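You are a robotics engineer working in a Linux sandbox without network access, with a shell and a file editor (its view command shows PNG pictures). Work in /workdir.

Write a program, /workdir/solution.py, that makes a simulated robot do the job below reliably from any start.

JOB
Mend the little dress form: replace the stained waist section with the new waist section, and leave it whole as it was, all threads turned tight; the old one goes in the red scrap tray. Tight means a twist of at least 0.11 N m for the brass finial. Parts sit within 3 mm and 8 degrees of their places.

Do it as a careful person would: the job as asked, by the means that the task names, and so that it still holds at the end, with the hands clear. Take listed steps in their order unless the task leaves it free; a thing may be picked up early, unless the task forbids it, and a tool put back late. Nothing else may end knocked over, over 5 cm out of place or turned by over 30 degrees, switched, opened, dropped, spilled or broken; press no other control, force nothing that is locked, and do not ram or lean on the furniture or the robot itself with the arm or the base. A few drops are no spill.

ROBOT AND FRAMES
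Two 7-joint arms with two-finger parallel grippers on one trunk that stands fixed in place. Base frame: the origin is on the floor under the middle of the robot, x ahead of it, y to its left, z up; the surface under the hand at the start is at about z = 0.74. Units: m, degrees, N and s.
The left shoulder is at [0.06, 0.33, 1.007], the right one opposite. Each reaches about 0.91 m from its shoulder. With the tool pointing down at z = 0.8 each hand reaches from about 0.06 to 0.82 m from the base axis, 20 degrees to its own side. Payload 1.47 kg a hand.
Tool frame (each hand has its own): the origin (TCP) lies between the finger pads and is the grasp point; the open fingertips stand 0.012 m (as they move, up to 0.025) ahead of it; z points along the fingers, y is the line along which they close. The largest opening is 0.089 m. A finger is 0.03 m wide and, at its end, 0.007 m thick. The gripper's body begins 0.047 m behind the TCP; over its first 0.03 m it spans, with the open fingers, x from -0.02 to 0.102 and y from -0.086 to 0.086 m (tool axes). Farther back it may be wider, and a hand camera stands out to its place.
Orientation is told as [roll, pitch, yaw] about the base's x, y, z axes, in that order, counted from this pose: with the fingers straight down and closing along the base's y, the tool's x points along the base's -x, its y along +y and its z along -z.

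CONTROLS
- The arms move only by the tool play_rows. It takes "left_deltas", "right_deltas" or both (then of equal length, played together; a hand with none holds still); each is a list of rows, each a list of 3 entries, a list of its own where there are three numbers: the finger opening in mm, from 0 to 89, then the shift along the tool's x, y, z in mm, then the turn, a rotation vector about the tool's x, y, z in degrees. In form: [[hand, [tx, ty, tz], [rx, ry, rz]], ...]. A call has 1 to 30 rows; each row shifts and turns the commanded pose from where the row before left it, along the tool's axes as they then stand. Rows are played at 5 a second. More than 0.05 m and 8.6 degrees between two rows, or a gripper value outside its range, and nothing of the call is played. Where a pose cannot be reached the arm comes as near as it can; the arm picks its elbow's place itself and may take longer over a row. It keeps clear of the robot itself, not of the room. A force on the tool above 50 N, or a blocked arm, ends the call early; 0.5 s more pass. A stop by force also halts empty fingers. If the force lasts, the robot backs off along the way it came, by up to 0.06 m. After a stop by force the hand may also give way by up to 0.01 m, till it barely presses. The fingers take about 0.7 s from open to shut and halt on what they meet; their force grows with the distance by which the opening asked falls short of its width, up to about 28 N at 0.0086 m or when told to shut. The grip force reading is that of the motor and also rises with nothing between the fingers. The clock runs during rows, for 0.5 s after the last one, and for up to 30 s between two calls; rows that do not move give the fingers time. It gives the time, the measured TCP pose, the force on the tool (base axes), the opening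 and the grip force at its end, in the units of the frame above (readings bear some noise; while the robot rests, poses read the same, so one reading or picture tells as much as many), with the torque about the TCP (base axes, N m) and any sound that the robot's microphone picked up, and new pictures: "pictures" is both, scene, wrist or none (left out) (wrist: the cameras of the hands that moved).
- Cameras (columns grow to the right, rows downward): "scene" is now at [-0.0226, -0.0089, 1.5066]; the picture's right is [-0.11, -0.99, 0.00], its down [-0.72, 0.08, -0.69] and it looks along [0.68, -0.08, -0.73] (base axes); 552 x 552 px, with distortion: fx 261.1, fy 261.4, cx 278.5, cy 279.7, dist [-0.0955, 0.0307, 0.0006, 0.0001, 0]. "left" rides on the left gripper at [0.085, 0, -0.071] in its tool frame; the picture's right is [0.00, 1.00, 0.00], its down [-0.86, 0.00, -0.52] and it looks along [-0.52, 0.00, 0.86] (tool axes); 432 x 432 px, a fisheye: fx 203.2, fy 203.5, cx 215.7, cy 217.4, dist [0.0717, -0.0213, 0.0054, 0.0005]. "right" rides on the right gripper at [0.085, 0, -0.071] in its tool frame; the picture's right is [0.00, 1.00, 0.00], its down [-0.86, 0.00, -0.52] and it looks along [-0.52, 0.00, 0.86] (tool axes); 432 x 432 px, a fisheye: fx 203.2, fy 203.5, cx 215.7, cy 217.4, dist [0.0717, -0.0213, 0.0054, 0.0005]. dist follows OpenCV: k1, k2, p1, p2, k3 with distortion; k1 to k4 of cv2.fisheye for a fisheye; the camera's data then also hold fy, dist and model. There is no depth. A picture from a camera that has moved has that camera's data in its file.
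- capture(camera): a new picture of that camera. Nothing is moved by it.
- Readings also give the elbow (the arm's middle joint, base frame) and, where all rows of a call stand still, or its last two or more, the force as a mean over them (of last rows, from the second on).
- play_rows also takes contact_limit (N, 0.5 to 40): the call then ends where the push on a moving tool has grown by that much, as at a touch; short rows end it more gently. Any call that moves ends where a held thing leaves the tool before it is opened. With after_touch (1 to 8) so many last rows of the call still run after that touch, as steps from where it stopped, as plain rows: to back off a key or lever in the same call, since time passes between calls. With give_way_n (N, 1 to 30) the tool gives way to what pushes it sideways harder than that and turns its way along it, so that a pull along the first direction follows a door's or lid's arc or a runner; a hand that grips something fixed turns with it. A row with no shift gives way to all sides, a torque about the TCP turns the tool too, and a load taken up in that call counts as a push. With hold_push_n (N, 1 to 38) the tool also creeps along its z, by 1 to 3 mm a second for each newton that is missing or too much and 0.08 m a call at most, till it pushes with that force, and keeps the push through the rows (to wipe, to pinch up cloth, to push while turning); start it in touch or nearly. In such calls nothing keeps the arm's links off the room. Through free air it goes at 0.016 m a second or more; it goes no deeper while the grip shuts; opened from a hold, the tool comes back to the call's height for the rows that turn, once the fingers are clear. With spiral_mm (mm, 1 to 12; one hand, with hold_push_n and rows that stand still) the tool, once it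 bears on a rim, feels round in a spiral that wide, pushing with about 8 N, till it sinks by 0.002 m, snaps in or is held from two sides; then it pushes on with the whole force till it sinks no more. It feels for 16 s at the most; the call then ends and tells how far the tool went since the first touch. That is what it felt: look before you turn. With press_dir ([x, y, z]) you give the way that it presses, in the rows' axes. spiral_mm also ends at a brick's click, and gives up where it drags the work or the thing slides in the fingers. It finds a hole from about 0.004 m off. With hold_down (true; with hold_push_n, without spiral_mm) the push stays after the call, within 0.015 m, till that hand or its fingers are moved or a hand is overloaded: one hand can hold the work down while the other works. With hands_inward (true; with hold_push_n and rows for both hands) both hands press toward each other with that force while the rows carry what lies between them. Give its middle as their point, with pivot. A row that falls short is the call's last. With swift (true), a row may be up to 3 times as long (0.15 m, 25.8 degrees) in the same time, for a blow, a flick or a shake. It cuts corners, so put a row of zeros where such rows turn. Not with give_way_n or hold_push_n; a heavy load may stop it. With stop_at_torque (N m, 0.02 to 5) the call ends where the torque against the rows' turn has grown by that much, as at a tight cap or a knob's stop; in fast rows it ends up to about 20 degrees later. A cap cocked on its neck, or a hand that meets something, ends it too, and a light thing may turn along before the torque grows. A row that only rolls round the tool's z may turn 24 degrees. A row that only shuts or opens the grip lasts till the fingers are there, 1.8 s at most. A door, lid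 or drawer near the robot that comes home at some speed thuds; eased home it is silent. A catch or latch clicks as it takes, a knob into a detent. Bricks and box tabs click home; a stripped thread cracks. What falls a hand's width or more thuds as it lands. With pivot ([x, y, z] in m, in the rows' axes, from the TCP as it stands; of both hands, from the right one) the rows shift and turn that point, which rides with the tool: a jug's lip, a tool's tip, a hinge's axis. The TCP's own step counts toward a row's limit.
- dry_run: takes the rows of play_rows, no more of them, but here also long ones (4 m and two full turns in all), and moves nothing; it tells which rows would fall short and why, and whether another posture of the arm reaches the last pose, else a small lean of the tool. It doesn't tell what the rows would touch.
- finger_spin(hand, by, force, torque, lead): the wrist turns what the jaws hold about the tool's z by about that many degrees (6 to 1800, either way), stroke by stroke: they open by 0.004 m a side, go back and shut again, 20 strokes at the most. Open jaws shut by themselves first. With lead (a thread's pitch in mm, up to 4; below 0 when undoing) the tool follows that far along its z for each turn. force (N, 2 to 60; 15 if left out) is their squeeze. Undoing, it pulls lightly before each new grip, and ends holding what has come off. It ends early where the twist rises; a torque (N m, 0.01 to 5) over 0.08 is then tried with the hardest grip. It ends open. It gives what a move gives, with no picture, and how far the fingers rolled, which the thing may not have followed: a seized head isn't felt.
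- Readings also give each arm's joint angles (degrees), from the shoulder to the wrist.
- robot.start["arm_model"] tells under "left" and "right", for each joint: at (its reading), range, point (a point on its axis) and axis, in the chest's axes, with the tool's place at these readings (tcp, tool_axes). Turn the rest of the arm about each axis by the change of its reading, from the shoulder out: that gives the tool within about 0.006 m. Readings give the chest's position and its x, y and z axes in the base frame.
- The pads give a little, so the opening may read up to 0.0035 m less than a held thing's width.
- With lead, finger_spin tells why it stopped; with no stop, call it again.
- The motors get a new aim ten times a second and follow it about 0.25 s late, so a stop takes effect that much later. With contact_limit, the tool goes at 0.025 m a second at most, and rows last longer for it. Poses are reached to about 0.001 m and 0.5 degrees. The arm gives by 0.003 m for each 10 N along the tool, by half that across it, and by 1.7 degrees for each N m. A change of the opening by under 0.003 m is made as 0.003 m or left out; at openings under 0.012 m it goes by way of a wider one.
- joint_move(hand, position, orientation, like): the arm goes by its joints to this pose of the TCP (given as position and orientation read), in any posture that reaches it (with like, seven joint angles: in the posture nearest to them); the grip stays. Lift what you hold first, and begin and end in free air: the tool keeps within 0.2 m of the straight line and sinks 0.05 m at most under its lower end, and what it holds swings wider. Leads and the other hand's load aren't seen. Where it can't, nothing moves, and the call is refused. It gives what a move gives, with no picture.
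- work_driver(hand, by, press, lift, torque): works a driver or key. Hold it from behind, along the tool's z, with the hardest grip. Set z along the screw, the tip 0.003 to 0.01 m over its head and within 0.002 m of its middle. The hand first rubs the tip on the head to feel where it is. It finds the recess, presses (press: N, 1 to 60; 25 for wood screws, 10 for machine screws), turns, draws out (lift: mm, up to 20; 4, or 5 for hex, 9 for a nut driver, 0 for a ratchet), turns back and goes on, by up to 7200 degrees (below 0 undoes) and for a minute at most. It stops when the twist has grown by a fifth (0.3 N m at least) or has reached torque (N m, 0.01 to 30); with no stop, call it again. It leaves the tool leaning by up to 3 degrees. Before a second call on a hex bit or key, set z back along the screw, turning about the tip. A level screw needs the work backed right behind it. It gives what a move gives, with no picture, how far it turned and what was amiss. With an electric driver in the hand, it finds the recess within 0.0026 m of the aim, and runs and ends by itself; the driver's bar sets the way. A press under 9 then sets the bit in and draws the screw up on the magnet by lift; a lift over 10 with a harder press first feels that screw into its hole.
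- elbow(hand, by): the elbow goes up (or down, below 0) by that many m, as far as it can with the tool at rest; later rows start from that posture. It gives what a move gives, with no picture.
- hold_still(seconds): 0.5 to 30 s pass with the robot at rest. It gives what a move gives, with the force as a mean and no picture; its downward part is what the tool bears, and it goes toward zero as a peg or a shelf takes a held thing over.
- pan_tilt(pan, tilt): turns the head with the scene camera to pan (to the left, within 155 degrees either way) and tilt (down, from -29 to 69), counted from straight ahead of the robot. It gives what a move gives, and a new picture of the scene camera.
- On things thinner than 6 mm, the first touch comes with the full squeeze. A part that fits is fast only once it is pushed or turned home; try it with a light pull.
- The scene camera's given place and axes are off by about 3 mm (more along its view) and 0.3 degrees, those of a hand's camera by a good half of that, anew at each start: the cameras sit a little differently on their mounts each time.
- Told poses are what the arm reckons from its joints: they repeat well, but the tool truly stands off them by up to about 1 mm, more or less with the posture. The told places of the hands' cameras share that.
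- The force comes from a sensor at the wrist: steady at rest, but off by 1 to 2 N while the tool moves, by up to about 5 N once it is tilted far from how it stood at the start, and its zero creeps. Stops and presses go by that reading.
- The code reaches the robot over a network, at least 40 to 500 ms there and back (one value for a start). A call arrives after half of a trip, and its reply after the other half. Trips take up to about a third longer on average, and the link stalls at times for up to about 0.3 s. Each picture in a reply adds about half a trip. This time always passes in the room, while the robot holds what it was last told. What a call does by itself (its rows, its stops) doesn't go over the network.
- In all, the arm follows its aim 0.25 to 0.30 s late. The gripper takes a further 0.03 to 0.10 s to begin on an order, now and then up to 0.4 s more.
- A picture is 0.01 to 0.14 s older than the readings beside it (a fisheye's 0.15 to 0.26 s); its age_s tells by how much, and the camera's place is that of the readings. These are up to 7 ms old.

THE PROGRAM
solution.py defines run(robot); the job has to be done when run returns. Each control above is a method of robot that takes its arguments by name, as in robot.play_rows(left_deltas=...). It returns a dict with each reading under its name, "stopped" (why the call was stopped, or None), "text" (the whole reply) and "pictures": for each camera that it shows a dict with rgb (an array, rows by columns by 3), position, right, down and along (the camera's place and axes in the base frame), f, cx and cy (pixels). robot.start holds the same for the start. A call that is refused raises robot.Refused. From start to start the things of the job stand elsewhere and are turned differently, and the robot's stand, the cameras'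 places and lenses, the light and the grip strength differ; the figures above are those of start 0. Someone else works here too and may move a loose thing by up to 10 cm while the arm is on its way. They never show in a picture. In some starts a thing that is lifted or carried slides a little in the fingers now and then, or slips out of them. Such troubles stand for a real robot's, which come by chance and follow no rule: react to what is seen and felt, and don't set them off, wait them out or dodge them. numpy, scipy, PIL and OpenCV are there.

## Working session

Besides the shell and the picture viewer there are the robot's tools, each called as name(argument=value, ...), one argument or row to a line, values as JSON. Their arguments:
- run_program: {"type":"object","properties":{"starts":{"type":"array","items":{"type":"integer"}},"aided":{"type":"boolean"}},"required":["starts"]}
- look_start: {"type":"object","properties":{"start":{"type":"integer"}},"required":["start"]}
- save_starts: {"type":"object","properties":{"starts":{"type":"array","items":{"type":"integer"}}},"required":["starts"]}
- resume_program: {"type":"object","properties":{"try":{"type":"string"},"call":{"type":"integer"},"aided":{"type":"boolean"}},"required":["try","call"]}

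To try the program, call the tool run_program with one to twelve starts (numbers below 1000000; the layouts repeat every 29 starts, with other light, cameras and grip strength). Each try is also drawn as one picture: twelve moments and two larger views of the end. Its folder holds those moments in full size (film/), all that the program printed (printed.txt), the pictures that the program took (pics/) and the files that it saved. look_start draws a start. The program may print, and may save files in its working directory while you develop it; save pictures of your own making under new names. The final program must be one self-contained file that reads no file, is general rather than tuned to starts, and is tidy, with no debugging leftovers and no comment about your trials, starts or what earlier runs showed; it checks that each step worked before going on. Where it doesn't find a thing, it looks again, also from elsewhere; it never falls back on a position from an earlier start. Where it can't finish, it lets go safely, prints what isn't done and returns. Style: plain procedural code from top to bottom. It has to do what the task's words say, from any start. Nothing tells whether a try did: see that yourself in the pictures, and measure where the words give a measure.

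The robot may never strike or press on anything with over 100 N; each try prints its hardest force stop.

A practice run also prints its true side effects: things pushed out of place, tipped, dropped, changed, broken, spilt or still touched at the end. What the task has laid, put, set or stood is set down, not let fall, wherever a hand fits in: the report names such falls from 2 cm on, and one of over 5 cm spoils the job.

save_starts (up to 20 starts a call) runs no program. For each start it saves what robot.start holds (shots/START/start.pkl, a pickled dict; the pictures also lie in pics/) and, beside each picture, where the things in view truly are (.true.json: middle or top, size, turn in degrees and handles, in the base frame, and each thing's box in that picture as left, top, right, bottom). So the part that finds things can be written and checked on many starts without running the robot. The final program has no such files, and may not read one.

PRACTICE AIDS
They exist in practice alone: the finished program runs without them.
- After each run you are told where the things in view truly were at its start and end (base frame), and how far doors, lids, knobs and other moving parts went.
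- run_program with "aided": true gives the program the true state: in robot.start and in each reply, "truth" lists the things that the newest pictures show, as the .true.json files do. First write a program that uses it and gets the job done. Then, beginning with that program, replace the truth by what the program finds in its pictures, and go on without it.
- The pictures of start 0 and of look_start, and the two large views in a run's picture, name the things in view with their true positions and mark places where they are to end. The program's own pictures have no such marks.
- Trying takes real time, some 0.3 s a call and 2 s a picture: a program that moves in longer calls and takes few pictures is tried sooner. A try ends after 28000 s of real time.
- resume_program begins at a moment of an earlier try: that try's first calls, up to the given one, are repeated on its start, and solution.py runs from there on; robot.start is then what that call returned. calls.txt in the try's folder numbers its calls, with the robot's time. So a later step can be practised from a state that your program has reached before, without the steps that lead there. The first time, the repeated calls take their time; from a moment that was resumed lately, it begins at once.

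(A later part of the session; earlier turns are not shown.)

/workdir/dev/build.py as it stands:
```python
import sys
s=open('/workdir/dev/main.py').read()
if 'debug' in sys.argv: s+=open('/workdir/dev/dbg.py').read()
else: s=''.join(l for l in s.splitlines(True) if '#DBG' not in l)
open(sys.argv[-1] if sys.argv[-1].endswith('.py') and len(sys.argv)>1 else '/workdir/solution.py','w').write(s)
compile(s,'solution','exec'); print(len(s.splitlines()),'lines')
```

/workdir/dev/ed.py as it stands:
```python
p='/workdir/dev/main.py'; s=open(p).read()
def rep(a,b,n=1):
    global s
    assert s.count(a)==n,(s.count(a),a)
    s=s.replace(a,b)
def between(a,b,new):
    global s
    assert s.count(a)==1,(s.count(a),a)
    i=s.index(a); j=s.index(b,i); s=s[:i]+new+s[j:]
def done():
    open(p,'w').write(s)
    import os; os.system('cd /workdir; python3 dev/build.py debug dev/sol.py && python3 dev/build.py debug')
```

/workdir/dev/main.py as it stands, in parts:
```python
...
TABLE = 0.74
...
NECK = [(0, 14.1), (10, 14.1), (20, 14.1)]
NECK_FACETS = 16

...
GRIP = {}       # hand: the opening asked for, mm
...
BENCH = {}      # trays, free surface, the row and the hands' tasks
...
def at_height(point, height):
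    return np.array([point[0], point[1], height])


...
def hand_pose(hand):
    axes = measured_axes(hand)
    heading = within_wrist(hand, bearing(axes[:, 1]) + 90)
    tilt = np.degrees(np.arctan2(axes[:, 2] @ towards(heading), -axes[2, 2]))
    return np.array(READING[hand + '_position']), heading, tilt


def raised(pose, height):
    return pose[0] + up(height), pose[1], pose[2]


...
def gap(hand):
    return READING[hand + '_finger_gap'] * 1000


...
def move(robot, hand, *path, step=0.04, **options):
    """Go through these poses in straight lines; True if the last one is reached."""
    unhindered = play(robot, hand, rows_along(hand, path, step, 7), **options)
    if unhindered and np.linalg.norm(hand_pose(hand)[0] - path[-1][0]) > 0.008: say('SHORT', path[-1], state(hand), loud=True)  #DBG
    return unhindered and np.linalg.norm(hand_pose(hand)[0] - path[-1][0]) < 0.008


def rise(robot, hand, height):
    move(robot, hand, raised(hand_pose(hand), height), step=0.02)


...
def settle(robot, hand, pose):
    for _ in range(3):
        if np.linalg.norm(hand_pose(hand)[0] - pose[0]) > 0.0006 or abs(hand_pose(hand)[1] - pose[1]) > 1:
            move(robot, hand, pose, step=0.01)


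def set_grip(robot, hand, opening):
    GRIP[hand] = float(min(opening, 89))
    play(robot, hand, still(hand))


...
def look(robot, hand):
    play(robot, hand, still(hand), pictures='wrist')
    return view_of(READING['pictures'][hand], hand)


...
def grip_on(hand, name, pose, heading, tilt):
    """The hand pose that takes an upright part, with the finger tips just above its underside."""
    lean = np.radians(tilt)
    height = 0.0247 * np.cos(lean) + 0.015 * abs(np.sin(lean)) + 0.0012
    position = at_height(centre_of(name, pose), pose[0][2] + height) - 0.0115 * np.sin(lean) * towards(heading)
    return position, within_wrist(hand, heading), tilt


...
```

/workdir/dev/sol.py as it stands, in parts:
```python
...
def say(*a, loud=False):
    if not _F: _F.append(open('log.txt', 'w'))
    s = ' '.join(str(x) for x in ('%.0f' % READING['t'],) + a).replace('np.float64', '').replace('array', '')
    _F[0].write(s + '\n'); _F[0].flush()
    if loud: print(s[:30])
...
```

```bash
cd /workdir && for d in $(ls -d runs/*_start4004 | tail -1); do echo == $d; cut -c1-200 $d/log.txt; done
```

```text
== runs/081_start4004
188 search finial [('[0.5834 0.1321 0.7634] yaw 33 up -0.48', (0.8))]
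194 inspect finial [0.5861 0.1356 0.7565] yaw 38 up 0.00 q0.70 -1 | err [ 0.5  2.1 -1.5] true yaw 128.0 tilt 90
194 ---- finial row
202 LIFT finial 57.29486372867047 (([0.5995, 0.1461, 0.7729]), (-21.8892650052164), 0) l[0.6008 0.1468 0.776 ] -22/0 F[0.9, 0.7, 4.4] M[0.01, -0.05, -0.01] g34.3
234 down finial -1.1 l[ 0.2914 -0.2861  0.7719] -90/0 F[0.1, 0.2, 0.3] M[-0.04, 0.04, 0.0] g34.3
238 follow finial [ 0.2744 -0.2785  0.7545] yaw 1 up -0.01 q0.82 | err [0.4 0.7 0.4] true yaw 92.0 tilt 88
249 take finial right (([ 0.3004, -0.2782,  0.7701]), (0.8511194379019571), -30) 60
250 follow finial [ 0.2748 -0.2803  0.7523] yaw 0 up -0.01 q0.85 | err [ 0.8 -1.3 -1.8] true yaw 92.0 tilt 88
254 follow finial [ 0.277  -0.2798  0.7532] yaw -1 up -0.01 q0.71 | err [ 3.  -1.2 -0.9] true yaw 92.0 tilt 88
256 grip finial r[ 0.3003 -0.2786  0.7705] 0/-30 F[-0.1, 0.5, 1.1] M[-0.1, -0.09, 0.05] g27.7
265 down finial 0.3 r[ 0.3185 -0.4013  0.7659] 90/60 F[-1.2, 0.2, 0.7] M[-0.01, -0.04, -0.1] g27.7
269 follow finial [ 0.3203 -0.3832  0.7396] yaw 92 up 1.00 q0.84 | err [ 1.3  1.8 -0.4] true yaw -136.0 tilt 0
279 take finial left (([ 0.3203, -0.3732,  0.7665]), (-90.0), 60) None
281 follow finial [ 0.3208 -0.3832  0.7425] yaw 93 up 1.00 q0.84 | err [1.8 1.8 2.5] true yaw -136.0 tilt 0
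285 follow finial [ 0.3211 -0.3832  0.7414] yaw 94 up 1.00 q0.71 | err [2.1 1.8 1.4] true yaw -136.0 tilt 0
287 grip finial l[ 0.3205 -0.3724  0.7655] -90/60 F[0.4, -0.8, 0.7] M[0.15, 0.04, -0.05] g27.7
292 down finial 0.0 l[ 0.3213 -0.3744  0.7656] -90/60 F[0.6, -0.7, 1.0] M[0.13, 0.07, -0.08] g27.7
297 follow finial [ 0.3223 -0.385   0.7421] yaw -91 up 1.00 q0.87 | err [1.3 2.  2.1] true yaw -135.0 tilt 0
297 ---- neck row
302 form [ 0.4722 -0.0181  0.795 ] -77.5 q0.83 | err [1.2 0.9] true yaw -79.0 tilt 0
306 top neck [ 0.4727 -0.0168  0.9511] yaw -77 up 1.00 q0.82 | err [0.7 2.2 2.1] true yaw -77.0 tilt 0
309 grip neck l[ 0.4677 -0.0081  0.975 ] -66/60 F[-2.0, -1.1, 0.6] M[0.07, 0.08, -0.06] g28.5
314 held neck moved [0.  0.2 0. ] lean 0.4 q0.81 | err [0.8 1.7 2.3] true yaw -88.0 tilt 1
314 lens shift [0.0011 0.     0.    ]
322 down neck 2.2 l[ 0.3192 -0.3058  0.7662] -90/60 F[0.5, -0.7, 1.0] M[0.11, 0.03, -0.07] g28.5
326 follow neck [ 0.3185 -0.3148  0.7409] yaw -90 up 1.00 q0.81 | err [0.5 2.2 0.9] true yaw -101.0 tilt 0
337 END
```

```bash
cd /workdir && cat > dev/y5.py <<'EOF'
def go(robot):
    hand = BENCH['carrier']
    def neck():
        look(robot, hand); t = _TRUTH['neck block']; return t['yaw'], np.array(t['centre'])
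    GRIP[hand] = 53.0
    for offset in (0, 4, 8, 11, 15, 19, 22, 26, 30, 34, 38, 42, -4, -8, -15):
        yaw, centre = neck()
        heading = 90 + (yaw + offset - 90 + 45) % 90 - 45
        grip = grip_on(hand, 'neck', (at_height(centre, TABLE), np.eye(3)), heading, 60)
        move(robot, hand, raised(grip, 0.05)); move(robot, hand, grip, step=0.01); settle(robot, hand, grip)
        def rel(): return round((hand_pose(hand)[1] - neck()[0] + 45) % 90 - 45, 1), round(gap(hand), 1)
        out = [rel()]
        set_grip(robot, hand, 13); out.append(rel())
        rise(robot, hand, 0.04)
        move(robot, hand, (grip[0] + [0.05, -0.1, 0.2], heading, 60)); out.append(rel())
        move(robot, hand, raised(grip, 0.04)); out.append(rel())
        move(robot, hand, grip, step=0.01)
        set_grip(robot, hand, 53); rise(robot, hand, 0.05)
        say('OFFSET', offset, out)
EOF
python3 dev/res.py dev/y5.py 076_start4009:212
```

```text
076_start4009 t 212.2 call ['137', '212.2', 's', 'play_rows']
```

resume_program(
  try="076_start4009",
  call=137,
  aided=true,
)

```text
start 4009: the program ran to its end; ended at 507 s after 233 calls; force stops 0; side effects: none; picture: runs/082_start4009/film.png
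truly, at the start (base frame, m): dress form foot middle [0.664, 0.09, 0.86], turned -104.0 degrees; seat section middle [0.666, 0.09, 0.806], turned -104.0 degrees; hip section middle [0.666, 0.09, 0.828], turned -104.0 degrees; new waist section middle [0.53, 0.263, 0.755], turned -84.0 degrees; rib section middle [0.661, 0.091, 0.872], turned -105.0 degrees; bust section middle [0.659, 0.091, 0.894], turned -105.0 degrees; chest section middle [0.66, 0.091, 0.916], turned -105.0 degrees; shoulder section middle [0.664, 0.09, 0.938], turned -105.0 degrees; neck block middle [0.664, 0.09, 0.959], turned -105.0 degrees; brass finial middle [0.664, 0.09, 0.986], turned -104.0 degrees; stained waist section middle [0.664, 0.09, 0.85], turned -105.0 degrees; red scrap tray top [0.572, -0.099, 0.744], turned -75.0 degrees; green spares tray middle [0.53, 0.263, 0.746], turned -84.0 degrees
truly, at the end (base frame, m): dress form foot middle [0.663, 0.09, 0.86], turned -104.0 degrees; seat section middle [0.666, 0.09, 0.806], turned -104.0 degrees; hip section middle [0.666, 0.09, 0.828], turned -104.0 degrees; new waist section middle [0.53, 0.263, 0.755], turned -84.0 degrees; rib section middle [0.661, 0.091, 0.872], turned -104.0 degrees; bust section middle [0.659, 0.091, 0.894], turned -104.0 degrees; chest section middle [0.66, 0.091, 0.916], turned -104.0 degrees; shoulder section middle [0.664, 0.09, 0.938], turned -104.0 degrees; neck block middle [0.391, 0.359, 0.75], turned -98.0 degrees; brass finial middle [0.372, 0.429, 0.757], turned -56.0 degrees; stained waist section middle [0.664, 0.09, 0.85], turned -104.0 degrees; red scrap tray top [0.572, -0.099, 0.744], turned -75.0 degrees; green spares tray middle [0.53, 0.263, 0.746], turned -84.0 degrees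; pressing cloth middle [0.519, 0.491, 0.756], its own corners [[0.473, 0.596, 0.741], [0.46, 0.45, 0.74], [0.577, 0.437, 0.741], [0.589, 0.586, 0.741]], 30% lying open; mending basket middle [0.745, 0.465, 0.767], turned -90.0 degrees; patched orange t-shirt middle [0.756, 0.471, 0.778], its own corners (two of the hem, then the upper outer ends) [[0.786, 0.448, 0.745], [0.728, 0.459, 0.745], [0.661, 0.439, 0.745], [0.806, 0.514, 0.745]], the middle of its top edge [0.721, 0.475, 0.804], 17% lying open
```

```bash
cd /workdir && for d in $(ls -d runs/*_start4009 | tail -1); do echo == $d; cut -c1-200 $d/log.txt; done
```

```text
== runs/082_start4009
232 OFFSET 0 [((0.0), 53.6), ((0.0), 28.8), ((7.9), 28.3), ((8.0), 28.3)]
249 OFFSET 4 [((4.0), 53.1), ((5.0), 28.8), ((5.0), 28.8), ((5.2), 28.8)]
267 OFFSET 8 [((8.0), 52.7), ((8.0), 28.3), ((8.0), 28.3), ((8.1), 28.3)]
286 OFFSET 11 [((10.9), 52.5), ((12.9), 27.9), ((13.0), 27.9), ((13.0), 27.9)]
305 OFFSET 15 [((15.1), 53.1), ((15.1), 27.9), ((15.1), 27.9), ((15.9), 27.9)]
325 OFFSET 19 [((18.5), 53.1), ((17.6), 27.9), ((18.0), 27.9), ((17.9), 27.9)]
347 OFFSET 22 [((22.0), 53.1), ((20.9), 28.3), ((20.9), 28.3), ((20.8), 28.3)]
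366 OFFSET 26 [((26.3), 52.5), ((27.2), 28.8), ((27.3), 28.8), ((26.9), 28.8)]
386 OFFSET 30 [((30.2), 52.7), ((29.7), 28.8), ((30.1), 28.8), ((29.8), 28.8)]
406 OFFSET 34 [((34.1), 52.7), ((34.1), 28.8), ((34.2), 28.8), ((34.0), 28.8)]
428 OFFSET 38 [((37.9), 52.7), ((38.0), 28.3), ((41.8), 28.3), ((41.1), 28.3)]
449 OFFSET 42 [((42.1), 53.1), ((42.0), 28.3), ((41.9), 28.3), ((41.8), 28.3)]
467 OFFSET -4 [((-4.2), 53.1), ((-4.2), 28.8), ((-3.5), 28.8), ((-4.3), 28.8)]
487 OFFSET -8 [((-8.1), 52.7), ((-9.1), 28.3), ((-9.0), 28.3), ((-8.9), 28.3)]
507 OFFSET -15 [((-14.9), 52.5), ((-14.9), 27.9), ((-14.9), 27.9), ((-14.2), 27.9)]
507 END
```

```bash
cd /workdir && cat > dev/z6.py <<'EOF'
import ed; from ed import *
rep('NECK_FACETS = 16','NECK_FACETS = 12')
done()
EOF
cd dev && python3 z6.py; cd ..; grep -n NECK_FACETS solution.py; awk 'length>120 && !/#DBG/' dev/main.py; cp dev/main.py dev/main_083.py; diff dev/main_073.py dev/main.py | head -220
```

```text
1581 lines
1581 lines
38:NECK_FACETS = 12
724:    return turned(180 / NECK_FACETS * SIDE[BENCH['carrier']] * (name == 'neck')) @ FORM['pose'][1]
37a38
> NECK_FACETS = 12
42a44
> BURNT_OUT = 295    # brightness from which a pixel has lost its colour, so that it may be cream
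177c179,180
<     return 1 / (1 + (((warmth - warm) / warm_spread) ** 2 + ((greenness - green) / green_spread) ** 2) ** 2 / 2)
---
>     like = 1 / (1 + (((warmth - warm) / warm_spread) ** 2 + ((greenness - green) / green_spread) ** 2) ** 2 / 2)
>     return np.maximum(like, 0.33 * (rgb.mean(-1) > BURNT_OUT)) if colour == 'cream' else like
718a722,726
> def facing_on_post(name):
>     """A part's axes on the post. The neck's go through its flats, as it rolls in a grip on its corners."""
>     return turned(180 / NECK_FACETS * SIDE[BENCH['carrier']] * (name == 'neck')) @ FORM['pose'][1]
> 
> 
759,761c767,769
< def look_at_front(robot, pose):
<     """A close, slanting picture of a part on the table: of its front if there is room, else of another side."""
<     hand = hand_for(pose[0])
---
> def look_closely(robot, point, side):
>     """A close, slanting picture of a place on the table: from this side if there is room, else from another."""
>     hand = hand_for(point)
763,764c771
<     front = bearing(-pose[1][:, 1])
<     for heading in (front, front + 180, front + 25, front - 25, -170 * SIDE[hand], -90 * SIDE[hand]):
---
>     for heading in (side, side + 25, side - 25, side + 180, -170 * SIDE[hand], -90 * SIDE[hand]):
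766c773
<             viewpoint = at_height(pose[0] + distance * towards(heading), height), within_wrist(hand, heading), 0
---
>             viewpoint = at_height(point + distance * towards(heading), height), within_wrist(hand, heading), 0
773c780
<     """Look whether the part lies about here, and look again till its stripe tells which way round."""
---
>     """Look whether the part lies about here, from one side and then the other, till it shows which way round."""
775,782c782,791
<     for _ in range(3):
<         view = look_at_front(robot, pose)
<         pose, quality = best_of(spot_part(view, name, pose[0], 0.06) if view else ())
<         say('inspect', name, describe(pose), 'q%.2f' % quality, pose and stripe_vote(view, name, pose), true(name, pose))  #DBG
<         if quality < GOOD_FIT:
<             break
<         PLACE[name] = pose
<         if name in ROUND_PARTS or stripe_vote(view, name, pose) > 0:
---
>     face = -pose[1][:, 1]
>     for attempt in range(3):
>         view = look_closely(robot, pose[0], bearing(face))
>         found, quality = best_of(spot_part(view, name, pose[0], 0.06) if view else ())
>         say('inspect', name, describe(found), 'q%.2f' % quality, found and stripe_vote(view, name, found), true(name, found))  #DBG
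>         if quality > GOOD_FIT:
>             pose = PLACE[name] = found
>             if name in ROUND_PARTS or stripe_vote(view, name, pose) > 0:
>                 break
>         elif attempt or not view:
783a793
>         face = pose[1][:, 1] * np.sign(pose[1][:, 1] @ (pose[0] - view['position']))
1025c1035
<     set_grip(robot, hand, opening_for(name))
---
>     set_grip(robot, hand, max(opening_for(name), gap(hand) + 18))
1110c1120,1121
<     headings = [-90 * SIDE[hand], -30 * SIDE[hand]] if name in ROUND_PARTS or lead else [heading]
---
>     any_way_round = name in ROUND_PARTS or lead or abs(axes[1, 1]) < 0.9
>     headings = [-90 * SIDE[hand], -30 * SIDE[hand], hand_pose(hand)[1]] if any_way_round else [heading]
1112c1123,1124
<     shifts = [np.array([x, y, 0]) for x in (0, 0.04, -0.03, 0.08) for y in np.arange(-0.6, 0.61, 0.025)]
---
>     shifts = [np.array([x, y, 0]) for x in (0, 0.04, -0.03, 0.08) for y in np.arange(-0.6, 0.61, 0.025)
>               if abs(slot[1] + y) < 0.58]
1169a1182,1185
> def pinch_opening(name, heading):
>     return float(np.ptp(points_of(name, PLACE[name]) @ towards(heading + 90)) * 1000 + 20)
> 
> 
1180c1196
< def ways_to_drag(name):
---
> def ways_to_drag(name, distance):
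1187c1203
<         opening = float(np.ptp(points @ towards(heading + 90)) * 1000 + 20) if manner == 'pinch' else 0.0
---
>         opening = pinch_opening(name, heading) if manner == 'pinch' else 0.0
1192c1208
<             end = start[0] + 0.09 * way, *start[1:]
---
>             end = start[0] + distance * way, *start[1:]
1197a1214,1233
> def lift_from_tray(robot, name):
>     """Pinch a part whichever way there is room and lay it in the row; False if there is no such way."""
>     heights, way = height_map(without=name), as_if_upright(name, PLACE[name])[1]
>     centre = at_height(centre_of(name, PLACE[name]), points_of(name, PLACE[name])[:, 2].min() + 0.004)
>     for tilt, swing, hand in product((0, 25, -20), (0, 90, 30, -30, 60, -60), nearer_hand_first(centre)):
>         heading = wrap(2 * (way + swing + 70 * SIDE[hand])) / 2 - 70 * SIDE[hand]
>         opening, grip = pinch_opening(name, heading), grip_on(hand, name, (centre, np.eye(3)), heading, tilt)
>         if opening <= 89 and is_clear(heights, hand_points(opening), [grip]):
>             GRIP[hand] = opening
>             if travel(robot, hand, raised(grip, 0.04), grip):
>                 move(robot, hand, grip, step=0.004, contact_limit=2.5)
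>                 set_grip(robot, hand, 13)
>                 say('LIFT', name, opening, grip, state(hand), loud=True)  #DBG
>                 hold(hand, name, PLACE.pop(name))
>                 rise(robot, hand, 0.04)
>                 set_down(robot, hand, row_poses(hand, tilt))
>                 return True
>     return False
> 
> 
1199,1200c1235,1239
<     """Get a part out of a tight corner, or away from the form's foot."""
<     for manner, hand, opening, start, end in ways_to_drag(name):
---
>     """Get a part out of a tight corner, or away from the form's foot. A tray may come along, so there it is lifted."""
>     in_tray = floor_at(centre_of(name, PLACE[name])) == TRAY_FLOOR
>     if in_tray and lift_from_tray(robot, name):
>         return
>     for manner, hand, opening, start, end in ways_to_drag(name, 0.03 if in_tray else 0.09):
1217a1257,1263
> def check_neighbours(robot, name):
>     """Find again the parts that lie near this one, which may have been shifted."""
>     for other, pose in list(PLACE.items()):
>         if other != name and apart(pose[0], PLACE[name][0]) < 0.15 and not inspect(robot, other, pose):
>             search(robot, other, pose[0])
> 
> 
1232a1279
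>     misses = 0
1249a1297,1301
>         misses += 1
>         if misses == 2:
>             check_neighbours(robot, name)
>         elif misses == 4:
>             drag_clear(robot, name)
1281c1333
<                 facing = FORM['pose'][1] if name in ROUND_PARTS else pose[1]
---
>                 facing = facing_on_post(name) if name in ROUND_PARTS else pose[1]
1349c1401
<         heading += wrap(bearing(FORM['pose'][1][:, 0]) - bearing(axes[:, 0]))
---
>         heading += wrap(bearing(facing_on_post(name)[:, 0]) - bearing(axes[:, 0]))
```

```bash
cd /workdir && ls && ls dev && wc -l dev/main.py && diff dev/main.py dev/main_083.py && echo same && cat dev/build.py
```

```text
dev
pics
runs
shots
solution.py
start0
tmp
a1.py
a2.py
base.py
build.py
calib.py
db.py
dbg.py
e1.py
e10.py
e11.py
e12.py
e13.py
e14.py
e15.py
e2.py
e3.py
e4.py
e5.py
e6.py
e7.py
e8.py
e9.py
ed.py
ev.py
geo.py
kin.py
layouts.pkl
logs.py
main.py
main_040.py
main_048.py
main_058.py
main_059.py
main_064.py
main_070.py
main_073.py
main_076.py
main_083.py
mkdb.py
mkdb2.py
mont.py
p1.py
p10.py
p11.py
p2.py
p3.py
p4.py
p5.py
p6.py
p7.py
p8.py
p9.py
res.py
res2.py
see.py
sol.py
sol_old.py
x1.py
x10.py
x11.py
x2.py
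x3.py
x4.py
x5.py
x6.py
x7.py
x8.py
x9.py
y1.py
y2.py
y3.py
y4.py
y5.py
z1.py
z2.py
z3.py
z4.py
z5.py
z6.py
1544 dev/main.py
same
import sys
s=open('/workdir/dev/main.py').read()
if 'debug' in sys.argv: s+=open('/workdir/dev/dbg.py').read()
else: s=''.join(l for l in s.splitlines(True) if '#DBG' not in l)
open(sys.argv[-1] if sys.argv[-1].endswith('.py') and len(sys.argv)>1 else '/workdir/solution.py','w').write(s)
compile(s,'solution','exec'); print(len(s.splitlines()),'lines')
```

```bash
cd /workdir && sed -n 1,420p dev/main.py
```

```text
"""Mend the little dress form.

The finial is unscrewed, the parts above the waist are lifted off the post and laid in a row,
the stained waist goes to the red tray, and the form is built up again on the new waist.
Everything is found with the hand cameras, by fitting the parts' outlines to the pictures.

A hand pose is (position, heading, tilt): the fingers point down at tilt 0 and lean towards
the heading as the tilt grows. A part's pose is (middle of its underside, axes).
"""
from itertools import product

import cv2
import numpy as np
from scipy.ndimage import gaussian_filter1d
from scipy.spatial import cKDTree
from scipy.spatial.transform import Rotation

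# Heights in m.
TABLE = 0.74
TRAY_FLOOR = 0.744
BODY_BASE = 0.795
BAR_TOP = 0.967
STUD_TOP = 0.981
THREAD_LENGTH = 0.006
SEAT = {'finial': 0.969, 'neck': 0.949, 'shoulder': 0.927, 'chest': 0.905, 'bust': 0.883,
        'rib': 0.861, 'old waist': 0.839, 'new waist': 0.839}
UPPER_PARTS = ['finial', 'neck', 'shoulder', 'chest', 'bust', 'rib']
ROUND_PARTS = ['finial', 'neck']

# Shapes in mm. The body: height, half length, depth to the front, depth to the back.
BODY = [(0, 41.8, 26.2, 28.8), (11, 43, 26.3, 32.3), (22, 42.8, 26.4, 31.3), (33, 38.9, 25.3, 27.8),
        (44, 33.2, 23.2, 23.8), (55, 31.6, 22.1, 22), (66, 31.4, 22.5, 21.5), (77, 33.9, 23.8, 21.6),
        (88, 36.7, 29.2, 23.7), (99, 38, 33.5, 23.8), (110, 39.2, 32.1, 24.7), (121, 40, 27, 24.7),
        (132, 43, 22.8, 24), (138, 46.3, 20.6, 22.6), (143, 44.6, 19.2, 20.6), (148, 35, 17.6, 18.1),
        (154, 18.6, 14.4, 14.9)]
FINIAL = [(0, 13.4), (17.2, 13.45), (21, 6), (22, 5), (27.7, 7.6), (31.2, 5), (34, 2.3)]
NECK = [(0, 14.1), (10, 14.1), (20, 14.1)]
NECK_FACETS = 12

# Colours after white balance: warmth, greenness and how far each may stray.
COLOUR = {'cream': (0.42, 0.075, 0.2, 0.055), 'brown': (0.65, -0.055, 0.4, 0.06),
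          'brass': (1.4, 0.35, 0.6, 0.17), 'red': (1.1, -0.5, 0.5, 0.25),
          'green': (-0.08, 0.17, 0.15, 0.09), 'grey': (0, 0, 0.14, 0.06)}
BURNT_OUT = 295    # brightness from which a pixel has lost its colour, so that it may be cream

# How freely a fit may shift (m) and turn (rad) a shape, about the base's axes.
STANDING = (0.02, 0.02, 1e-4, 1e-4, 1e-4, 0.4)
LEVEL = (0.01, 0.01, 0.003, 1e-4, 1e-4, 0.4)
NEAR_BY = (0.002, 0.002, 0.001, 0.03, 0.03, 0.07)
ANY_WAY = (0.01, 0.01, 0.005, 0.15, 0.15, 0.15)
GOOD_FIT = 0.5

CELL = 0.0025
GRID = np.stack(np.meshgrid(np.arange(0.1, 0.95, CELL), np.arange(-0.6, 0.7, CELL), 0, indexing='ij'), -1)[:, :, 0]

SIDE = {'left': 1, 'right': -1}
SIDE_TILT = 60
SAFE_HEIGHT = 1.05
ROW = {'finial': 0.565, 'neck': 0.495, 'shoulder': 0.41, 'chest': 0.3, 'bust': 0.195, 'rib': 0.095,
       'old waist': 0, 'new waist': 0}
TIGHT = 0.14    # N m, the least twist that is accepted for the finial
FIRM = 0.25     # N m, the twist at which tightening ends at the latest
TRIES = 6

READING = {}    # the robot's newest readings
GRIP = {}       # hand: the opening asked for, mm
LENS = {}       # hand: white balance and mounting error of its camera
HELD = {}       # hand: name of the part it carries, and that part's pose in the tool's axes
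PLACE = {}      # name: pose of a part that is off the form, as last seen
FORM = {}       # the form's pose, the parts on it and what is known of its post
BENCH = {}      # trays, free surface, the row and the hands' tasks


class Unfinished(Exception):
    """The job cannot go on."""


class Lost(Exception):
    """The part is not where it should be and has to be looked for."""


def up(height):
    return np.array([0, 0, height])


def at_height(point, height):
    return np.array([point[0], point[1], height])


def towards(heading):
    return np.array([np.cos(np.radians(heading)), np.sin(np.radians(heading)), 0])


def bearing(vector):
    return np.degrees(np.arctan2(vector[1], vector[0]))


def wrap(angle):
    return (angle + 180) % 360 - 180


def apart(a, b):
    return np.linalg.norm(np.asarray(a)[..., :2] - np.asarray(b)[..., :2], axis=-1)


def turned(yaw, pitch=0):
    return Rotation.from_euler('yz', [pitch, yaw], degrees=True).as_matrix()


# ---------------------------------------------------------------- shapes

def ring(height, half, front, back, squareness):
    angle = np.linspace(0, 2 * np.pi, 48, endpoint=False)
    x, y = (np.sign(v) * np.abs(v) ** (2 / squareness) for v in (np.cos(angle), np.sin(angle)))
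    return np.stack([half * x, np.where(y < 0, front, back) * y, np.full(48, height)], 1) / 1000


def body_rings(low, high):
    """The body's outlines between two heights, measured from the lower one."""
    low, high = (round((height - BODY_BASE) * 1000) for height in (low, high))
    return np.array([ring(z - low, *size, 2.35) for z, *size in BODY if low <= z <= high])


def shape_of(name):
    if name == 'finial':
        rings, hole, colour = np.array([ring(z, r, r, r, 2) for z, r in FINIAL]), None, 'brass'
    elif name == 'neck':
        rings, hole, colour = np.array([ring(z, r, r, r, 2) for z, r in NECK]), ring(0, 8, 8, 8, 2), 'brown'
    else:
        rings, hole, colour = body_rings(SEAT[name], SEAT[name] + 0.022), ring(0, 7, 3.6, 3.6, 20), 'cream'
    front, back = rings[..., 1].min(), rings[..., 1].max()
    return {'rings': rings, 'hole': hole, 'colour': colour, 'height': rings[..., 2].max(),
            'width': (back - front) * 1000, 'middle': (back + front) / 2}


SHAPE = {name: shape_of(name) for name in SEAT}


def body_up_to(height):
    return {'rings': body_rings(BODY_BASE, height), 'hole': None, 'colour': 'cream'}


def centre_of(name, pose):
    return pose[0] + pose[1] @ [0, SHAPE[name]['middle'], SHAPE[name]['height'] / 2]


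def points_of(name, pose):
    return SHAPE[name]['rings'].reshape(-1, 3) @ pose[1].T + pose[0]


# ---------------------------------------------------------------- pictures

def project(view, points):
    offset = points - view['position']
    x, y, z = offset @ view['right'], offset @ view['down'], offset @ view['along']
    radius = np.hypot(x, y) + 1e-12
    angle = np.arctan2(radius, z)
    scale = angle * np.polyval([*view['dist'][3::-1], 1], angle ** 2) / radius
    return np.stack([view['cx'] + view['f'] * x * scale, view['cy'] + view['fy'] * y * scale], -1)


def sample(view, pixels):
    pixels = pixels.astype(np.float32)
    return cv2.remap(view['rgb'], pixels[..., 0], pixels[..., 1], cv2.INTER_LINEAR)


def from_above(view, height):
    return sample(view, project(view, GRID + up(height)))


def chroma(rgb):
    red, green, blue = np.moveaxis(np.log(rgb + 8), -1, 0)
    return red - blue, green - (red + blue) / 2


def likeness(rgb, colour):
    warmth, greenness = chroma(rgb)
    warm, green, warm_spread, green_spread = COLOUR[colour]
    like = 1 / (1 + (((warmth - warm) / warm_spread) ** 2 + ((greenness - green) / green_spread) ** 2) ** 2 / 2)
    return np.maximum(like, 0.33 * (rgb.mean(-1) > BURNT_OUT)) if colour == 'cream' else like


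def smooth(image, size):
    return cv2.blur(np.float32(image), (int(size / CELL) | 1,) * 2)


def camera_axes(view):
    return np.array([view['right'], view['down'], view['along']])


def white_balance(view):
    """Gains that make the table grey. Its colour is close to that of the white gripper, low in the picture."""
    warm, green = chroma(np.median(view['rgb'][370:420, 130:300], (0, 1)))
    rgb = from_above(view, TABLE)[(abs(GRID[..., 0] - 0.42) < 0.12) & (abs(GRID[..., 1]) < 0.45)]
    warmth, greenness = chroma(rgb)
    grey = np.median(rgb[(abs(warmth - warm + 0.09) < 0.25) & (abs(greenness - green) < 0.06) & (rgb.mean(1) > 70)], 0)
    return grey.mean() / grey


def view_of(picture, hand):
    """A picture with its highlights spread out, its colour cast taken off and burnt-out red made up from the rest."""
    view = {key: np.array(picture[key], float)
            for key in ('position', 'right', 'down', 'along', 'f', 'fy', 'cx', 'cy', 'dist')}
    rgb = np.float32(picture['rgb'])
    view['rgb'] = rgb + np.float32(0.013) * np.maximum(rgb - 190, 0) ** 2
    if hand not in LENS:
        LENS[hand] = {'white': white_balance(view), 'shift': np.zeros(3), 'checks': 0}
    view['rgb'] *= LENS[hand]['white']
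    red, green, blue = np.moveaxis(view['rgb'], -1, 0)
    view['rgb'][..., 0] = np.maximum(red, (rgb[..., 0] > 248) * green * np.sqrt(green / (blue + 1)))
    view['position'] += LENS[hand]['shift'] @ camera_axes(view)
    return view


def outline(view, rings, count):
    """Pixels round the outline of a stack of rings, their outward normals and their places in space."""
    pixels = project(view, rings)
    corner, zoom = pixels.min((0, 1)), 400 / np.ptp(pixels, axis=(0, 1)).max()
    drawn = np.round((pixels - corner) * zoom + 2).astype(np.int32)
    mask = np.zeros((405, 405), np.uint8)
    for k in range(max(1, len(drawn) - 1)):
        cv2.fillConvexPoly(mask, cv2.convexHull(drawn[k:k + 2].reshape(-1, 2)), 1)
    line = max(cv2.findContours(mask, cv2.RETR_EXTERNAL, cv2.CHAIN_APPROX_NONE)[0], key=len)[:, 0].astype(float)
    chosen = np.linspace(0, len(line), count, endpoint=False).astype(int)
    tangent = gaussian_filter1d(line, 6, 0, order=1, mode='wrap')[chosen]
    normal = tangent[:, ::-1] * [-1, 1] / (np.linalg.norm(tangent, axis=1, keepdims=True) + 1e-9)
    line = (gaussian_filter1d(line, 3, 0, mode='wrap')[chosen] - 2) / zoom + corner
    return line, normal, rings.reshape(-1, 3)[cKDTree(pixels.reshape(-1, 2)).query(line)[1]]


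def find_edges(view, line, normal, reach, colour, contrast):
    """How far along each normal the colour ends, and how sure that is."""
    steps = np.arange(-reach - 2.5, reach + 2.6, 0.5)
    rgb = sample(view, line[:, None] + steps[:, None] * normal[:, None])
    like = likeness(gaussian_filter1d(rgb, 1, 1), colour)
    slope = gaussian_filter1d(rgb, 1.4, 1, order=1) * 4 / (rgb.mean((1, 2), keepdims=True) + 15)
    red, green, blue = np.moveaxis(slope, -1, 0)
    strength = np.sqrt(slope.mean(2) ** 2 + 4 * (red - blue) ** 2 + 4 * (2 * green - red - blue) ** 2)
    before, here, after = strength[:, 4:-6], strength[:, 5:-5], strength[:, 6:-4]
    merit = (here >= before) * (here > after) * here / (here + 0.25)
    merit *= (like[:, :-10] + 0.1) * (1.15 - contrast * like[:, 10:])
    best = np.arange(len(line)), (merit / (1 + (steps[5:-5] / (0.7 * reach)) ** 2)).argmax(1)
    between = (before - after)[best] / np.minimum((before - 2 * here + after)[best], -1e-6) / 4
    return steps[best[1] + 5] + np.clip(between, -0.3, 0.3), np.minimum(merit[best] / 0.4, 1)


def pull_to_edges(view, shape, pose, freedom, with_hole, shares):
    """Move a shape towards the edges that lie within these shares of its size, step by step."""
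    position, axes = pose
    freedom, total = np.array(freedom), np.zeros(6)
    size = np.ptp(project(view, shape['rings'] @ axes.T + position), axis=(0, 1)).max()
    for share in shares:
        reach = float(np.clip(round(share * size), 2, 16))
        line, normal, places = outline(view, shape['rings'] @ axes.T + position, 100)
        found = [(normal, places, *find_edges(view, line, normal, reach, shape['colour'], 1))]
        if with_hole and shape['hole'] is not None and share <= 0.03 and abs(axes[2, 2]) > 0.7:
            rim = shape['hole'] + up(shape['height'] * (axes[2, 2] > 0))
            line, normal, places = outline(view, rim[None] @ axes.T + position, 24)
            found.append((-normal, places, *find_edges(view, line, -normal, reach, shape['colour'], 0.15)))
        normal, places, offset, sureness = map(np.concatenate, zip(*found))
        basis = np.eye(3)[:, None]
        motions = np.concatenate([basis + 0 * places, np.cross(basis, places - position)]) * 1e-5
        effect = ((project(view, places + motions) - project(view, places)) * normal).sum(2).T * 1e5 * freedom
        step = np.zeros(6)
        for spread in (reach / 2, reach / 4, max(reach / 6, 0.4)):
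            weighted = effect.T * sureness / (1 + ((offset - effect @ step) / spread) ** 2)
            step = np.linalg.solve(weighted @ effect + 2 * np.eye(6), weighted @ offset - 2 * total)
        total += step
        position = position + (step * freedom)[:3]
        axes = Rotation.from_rotvec((step * freedom)[3:]).as_matrix() @ axes
    return (position, axes), np.mean(sureness / (1 + ((offset - effect @ step) / 0.8) ** 2))


def best_of(fits):
    return max(fits, key=lambda result: result[1], default=(None, 0))


def fit(view, shape, pose, freedom, with_hole=True):
    """Move a shape till its outline lies on the picture's edges. Gives the pose and a quality from 0 to 1."""
    shares = (0.15, 0.11, 0.08, 0.05, 0.03, 0.02, 0.015, 0.015)
    return best_of(pull_to_edges(view, shape, pose, freedom, with_hole, shares[first:]) for first in (0, 4))


def stripe_vote(view, name, pose):
    """Only a section's front has a black stripe: 1 if the side in view agrees, -1 if not, 0 if neither shows."""
    girth, brim = SHAPE[name]['rings'][[1, 2 if pose[1][2, 2] > 0 else 0]]
    for face in (-1, 1):
        depth = (face * girth[:, 1]).max()
        overhang = (face * brim[:, 1]).max() - depth
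        spots = np.array([[x, face * depth, girth[0, 2]] for x in np.linspace(-0.01, 0.01, 9)]) @ pose[1].T + pose[0]
        sight = view['position'] - spots[4]
        if overhang < 0.003 and face * pose[1][:, 1] @ sight > 0.4 * np.linalg.norm(sight):
            shade = sample(view, project(view, spots)[None])[0].mean(1)
            return -face if shade[3:6].min() < 0.65 * min(shade[0], shade[-1]) else face
    return 0


def floor_at(point):
    in_tray = apart(point, BENCH['tray']) < 0.075 or apart(point, BENCH['spares']) < 0.07
    return TRAY_FLOOR if in_tray else TABLE


def resting_poses(name, centre):
    """The ways in which a part can lie with its centre at this place."""
    if name in ROUND_PARTS:
        pitches = (90, 119) if name == 'finial' else (90,)
        ways = [turned(BENCH['row yaw'])] + [turned(yaw, pitch) for yaw in range(0, 360, 30) for pitch in pitches]
    else:
        ways = [turned(yaw, pitch) for yaw in range(0, 360, 30) for pitch in (0, 180)]
    for axes in ways:
        pose = (np.zeros(3), axes)
        yield at_height(centre - centre_of(name, pose), floor_at(centre) - points_of(name, pose)[:, 2].min()), axes


def with_slant(view, name, pose, quality):
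    """Improve on a section's level fit where it may lean on the form's foot or on a tray's rim."""
    centre = centre_of(name, pose)
    on_rim = any(0.035 < apart(centre, BENCH[tray]) < 0.14 for tray in ('tray', 'spares'))
    if name in ROUND_PARTS or not (on_rim or apart(centre, FORM['pose'][0]) < 0.11):
        return pose, quality
    slants = [Rotation.from_rotvec(0.2 * towards(way)).as_matrix() @ pose[1] for way in (0, 90, 180, 270)]
    starts = [(centre - centre_of(name, (up(-0.003), axes)), axes) for axes in slants]
    slanting, better = best_of(fit(view, SHAPE[name], start, ANY_WAY) for start in starts)
    return (slanting, better) if better > quality + 0.1 else (pose, quality)


def ways_round(view, name, fits):
    """A section's best fit for each way up and each way round, with its stripe counted in."""
    along = best_of(fits)[0][1][:, 0]
    for upside, front in product((1, -1), repeat=2):
        alike = [(pose, quality) for pose, quality in fits
                 if upside * pose[1][2, 2] > 0 and front * pose[1][:, 0] @ along > 0]
        if alike:
            pose, quality = with_slant(view, name, *best_of(alike))
            yield pose, quality + 0.1 * min(stripe_vote(view, name, pose), 0) + 0.02 * (pose[1][2, 2] - 1)


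def colour_patches(view, name):
    """For each cell of the table, how much of a patch as wide as the part has its colour. The form is left out."""
    like = likeness(from_above(view, TABLE + 0.018), SHAPE[name]['colour'])
    for height in np.arange(BODY_BASE - 0.02, body_top() + 0.01, 0.02):
        share = (height - TABLE - 0.018) / (view['position'][2] - TABLE - 0.018)
        like *= apart(GRID + share * (view['position'] - GRID), FORM['pose'][0]) > 0.046
    return smooth(like * BENCH['top'], SHAPE[name]['width'] / 1000)


def spot_part(view, name, near, radius):
    """Fit the part to the patches of its colour on the table, the best fit first."""
    shape = SHAPE[name]
    like = colour_patches(view, name) * (apart(GRID, near) < radius)
    for other, pose in PLACE.items():
        if other != name and SHAPE[other]['colour'] == shape['colour']:
            like *= apart(GRID, pose[0]) > 0.035
    found, least = [], 0.22 if name == 'finial' else 0.35    # glints hide much of the brass's colour
    while like.max() > least and len(found) < 5:
        peak = GRID[np.unravel_index(like.argmax(), like.shape)]
        patch = (apart(GRID, peak) < 0.03) & (like > 0.8 * like.max())
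        fits = [fit(view, shape, pose, LEVEL) for pose in resting_poses(name, GRID[patch].mean(0))]
        found.append(best_of(fits if name in ROUND_PARTS else ways_round(view, name, fits)))
        like *= apart(GRID, peak) > 0.05
    return sorted(found, key=lambda result: -result[1])


def spot_form(views):
    """The dark round foot with the cream body over it."""
    span = np.arange(-30, 31) * CELL
    radius = np.hypot(*np.meshgrid(span, span))
    inside, outside = abs(radius - 0.052) < 0.006, abs(radius - 0.068) < 0.006
    template = np.float32(outside / outside.sum() - inside / inside.sum())
    score = 0
    for view in views:
        rim = cv2.filter2D(np.log(from_above(view, TABLE + 0.004).mean(2) + 30), -1, template)
        cream = smooth(likeness(from_above(view, BODY_BASE + 0.02), 'cream'), 0.06)
        score = score + np.maximum(rim, 0) * (cream + 0.1) * (GRID[..., 0] > 0.3)
    return GRID[np.unravel_index(score.argmax(), score.shape)] + up(BODY_BASE) if score.max() > 0.1 else None


def spot_tray(views):
    """The corners of the red tray's rim."""
    red = np.max([likeness(from_above(view, TABLE + 0.02), 'red') for view in views], 0) > 0.5
    count, labels, stats, _ = cv2.connectedComponentsWithStats(np.uint8(red))
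    for k in 1 + np.argsort(-stats[1:, cv2.CC_STAT_AREA])[:2]:
        box = cv2.minAreaRect(np.float32(GRID[labels == k][:, :2]))
        if abs(min(box[1]) - 0.132) < 0.015 and abs(max(box[1]) - 0.152) < 0.015:
            return cv2.boxPoints(box).astype(float)
    return None


def map_table(views):
    """Where the table top is, and where it is bare."""
    bare = 0
    for view in views:
        rgb = from_above(view, TABLE)
        lit = rgb.mean(2) > 0.4 * np.percentile(rgb.mean(2), 75)
        bare = np.maximum(bare, lit * (likeness(rgb, 'grey') + likeness(rgb, 'green') > 0.5))
    BENCH['bare'] = smooth(bare, 0.03) > 0.8
    off_table = (BENCH['bare'][:, abs(GRID[0, :, 1]) < 0.3].mean(1) < 0.5) & (GRID[:, 0, 0] < 0.4)
    BENCH['edge'] = GRID[off_table, 0, 0].max(initial=0.19) - 0.008
    BENCH['top'] = GRID[..., 0] > BENCH['edge']
    BENCH['bare'] &= BENCH['top']


# ---------------------------------------------------------------- room for the hand

def tool_axes(heading, tilt):
    return turned(heading, -tilt) @ np.diag([1, -1, -1])


def cells(points):
    return np.clip(np.round((points[..., :2] - GRID[0, 0, :2]) / CELL).astype(int), 0, np.array(GRID.shape[:2]) - 1)


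def height_map(without=None, snug=False):
    """How high the things on the table stand, with a margin round them. If snug, the form is its bare body."""
    heights = np.where(~BENCH['bare'] & (GRID[..., 0] > BENCH['edge'] + 0.2), TABLE + 0.06, 0).astype(np.float32)
    heights[(apart(GRID, BENCH['tray']) < 0.12) | (apart(GRID, BENCH['spares']) < 0.1)] = 0
    around = (GRID - FORM['pose'][0]) @ FORM['pose'][1]
    distance = apart(around, (0, 0))
    heights[distance < 0.1] = np.minimum(heights[distance < 0.1], 0 if snug else TABLE + 0.025)
    cv2.polylines(heights, [cells(BENCH['rim'])[:, ::-1].astype(np.int32)], True, TABLE + 0.025, 2)
```

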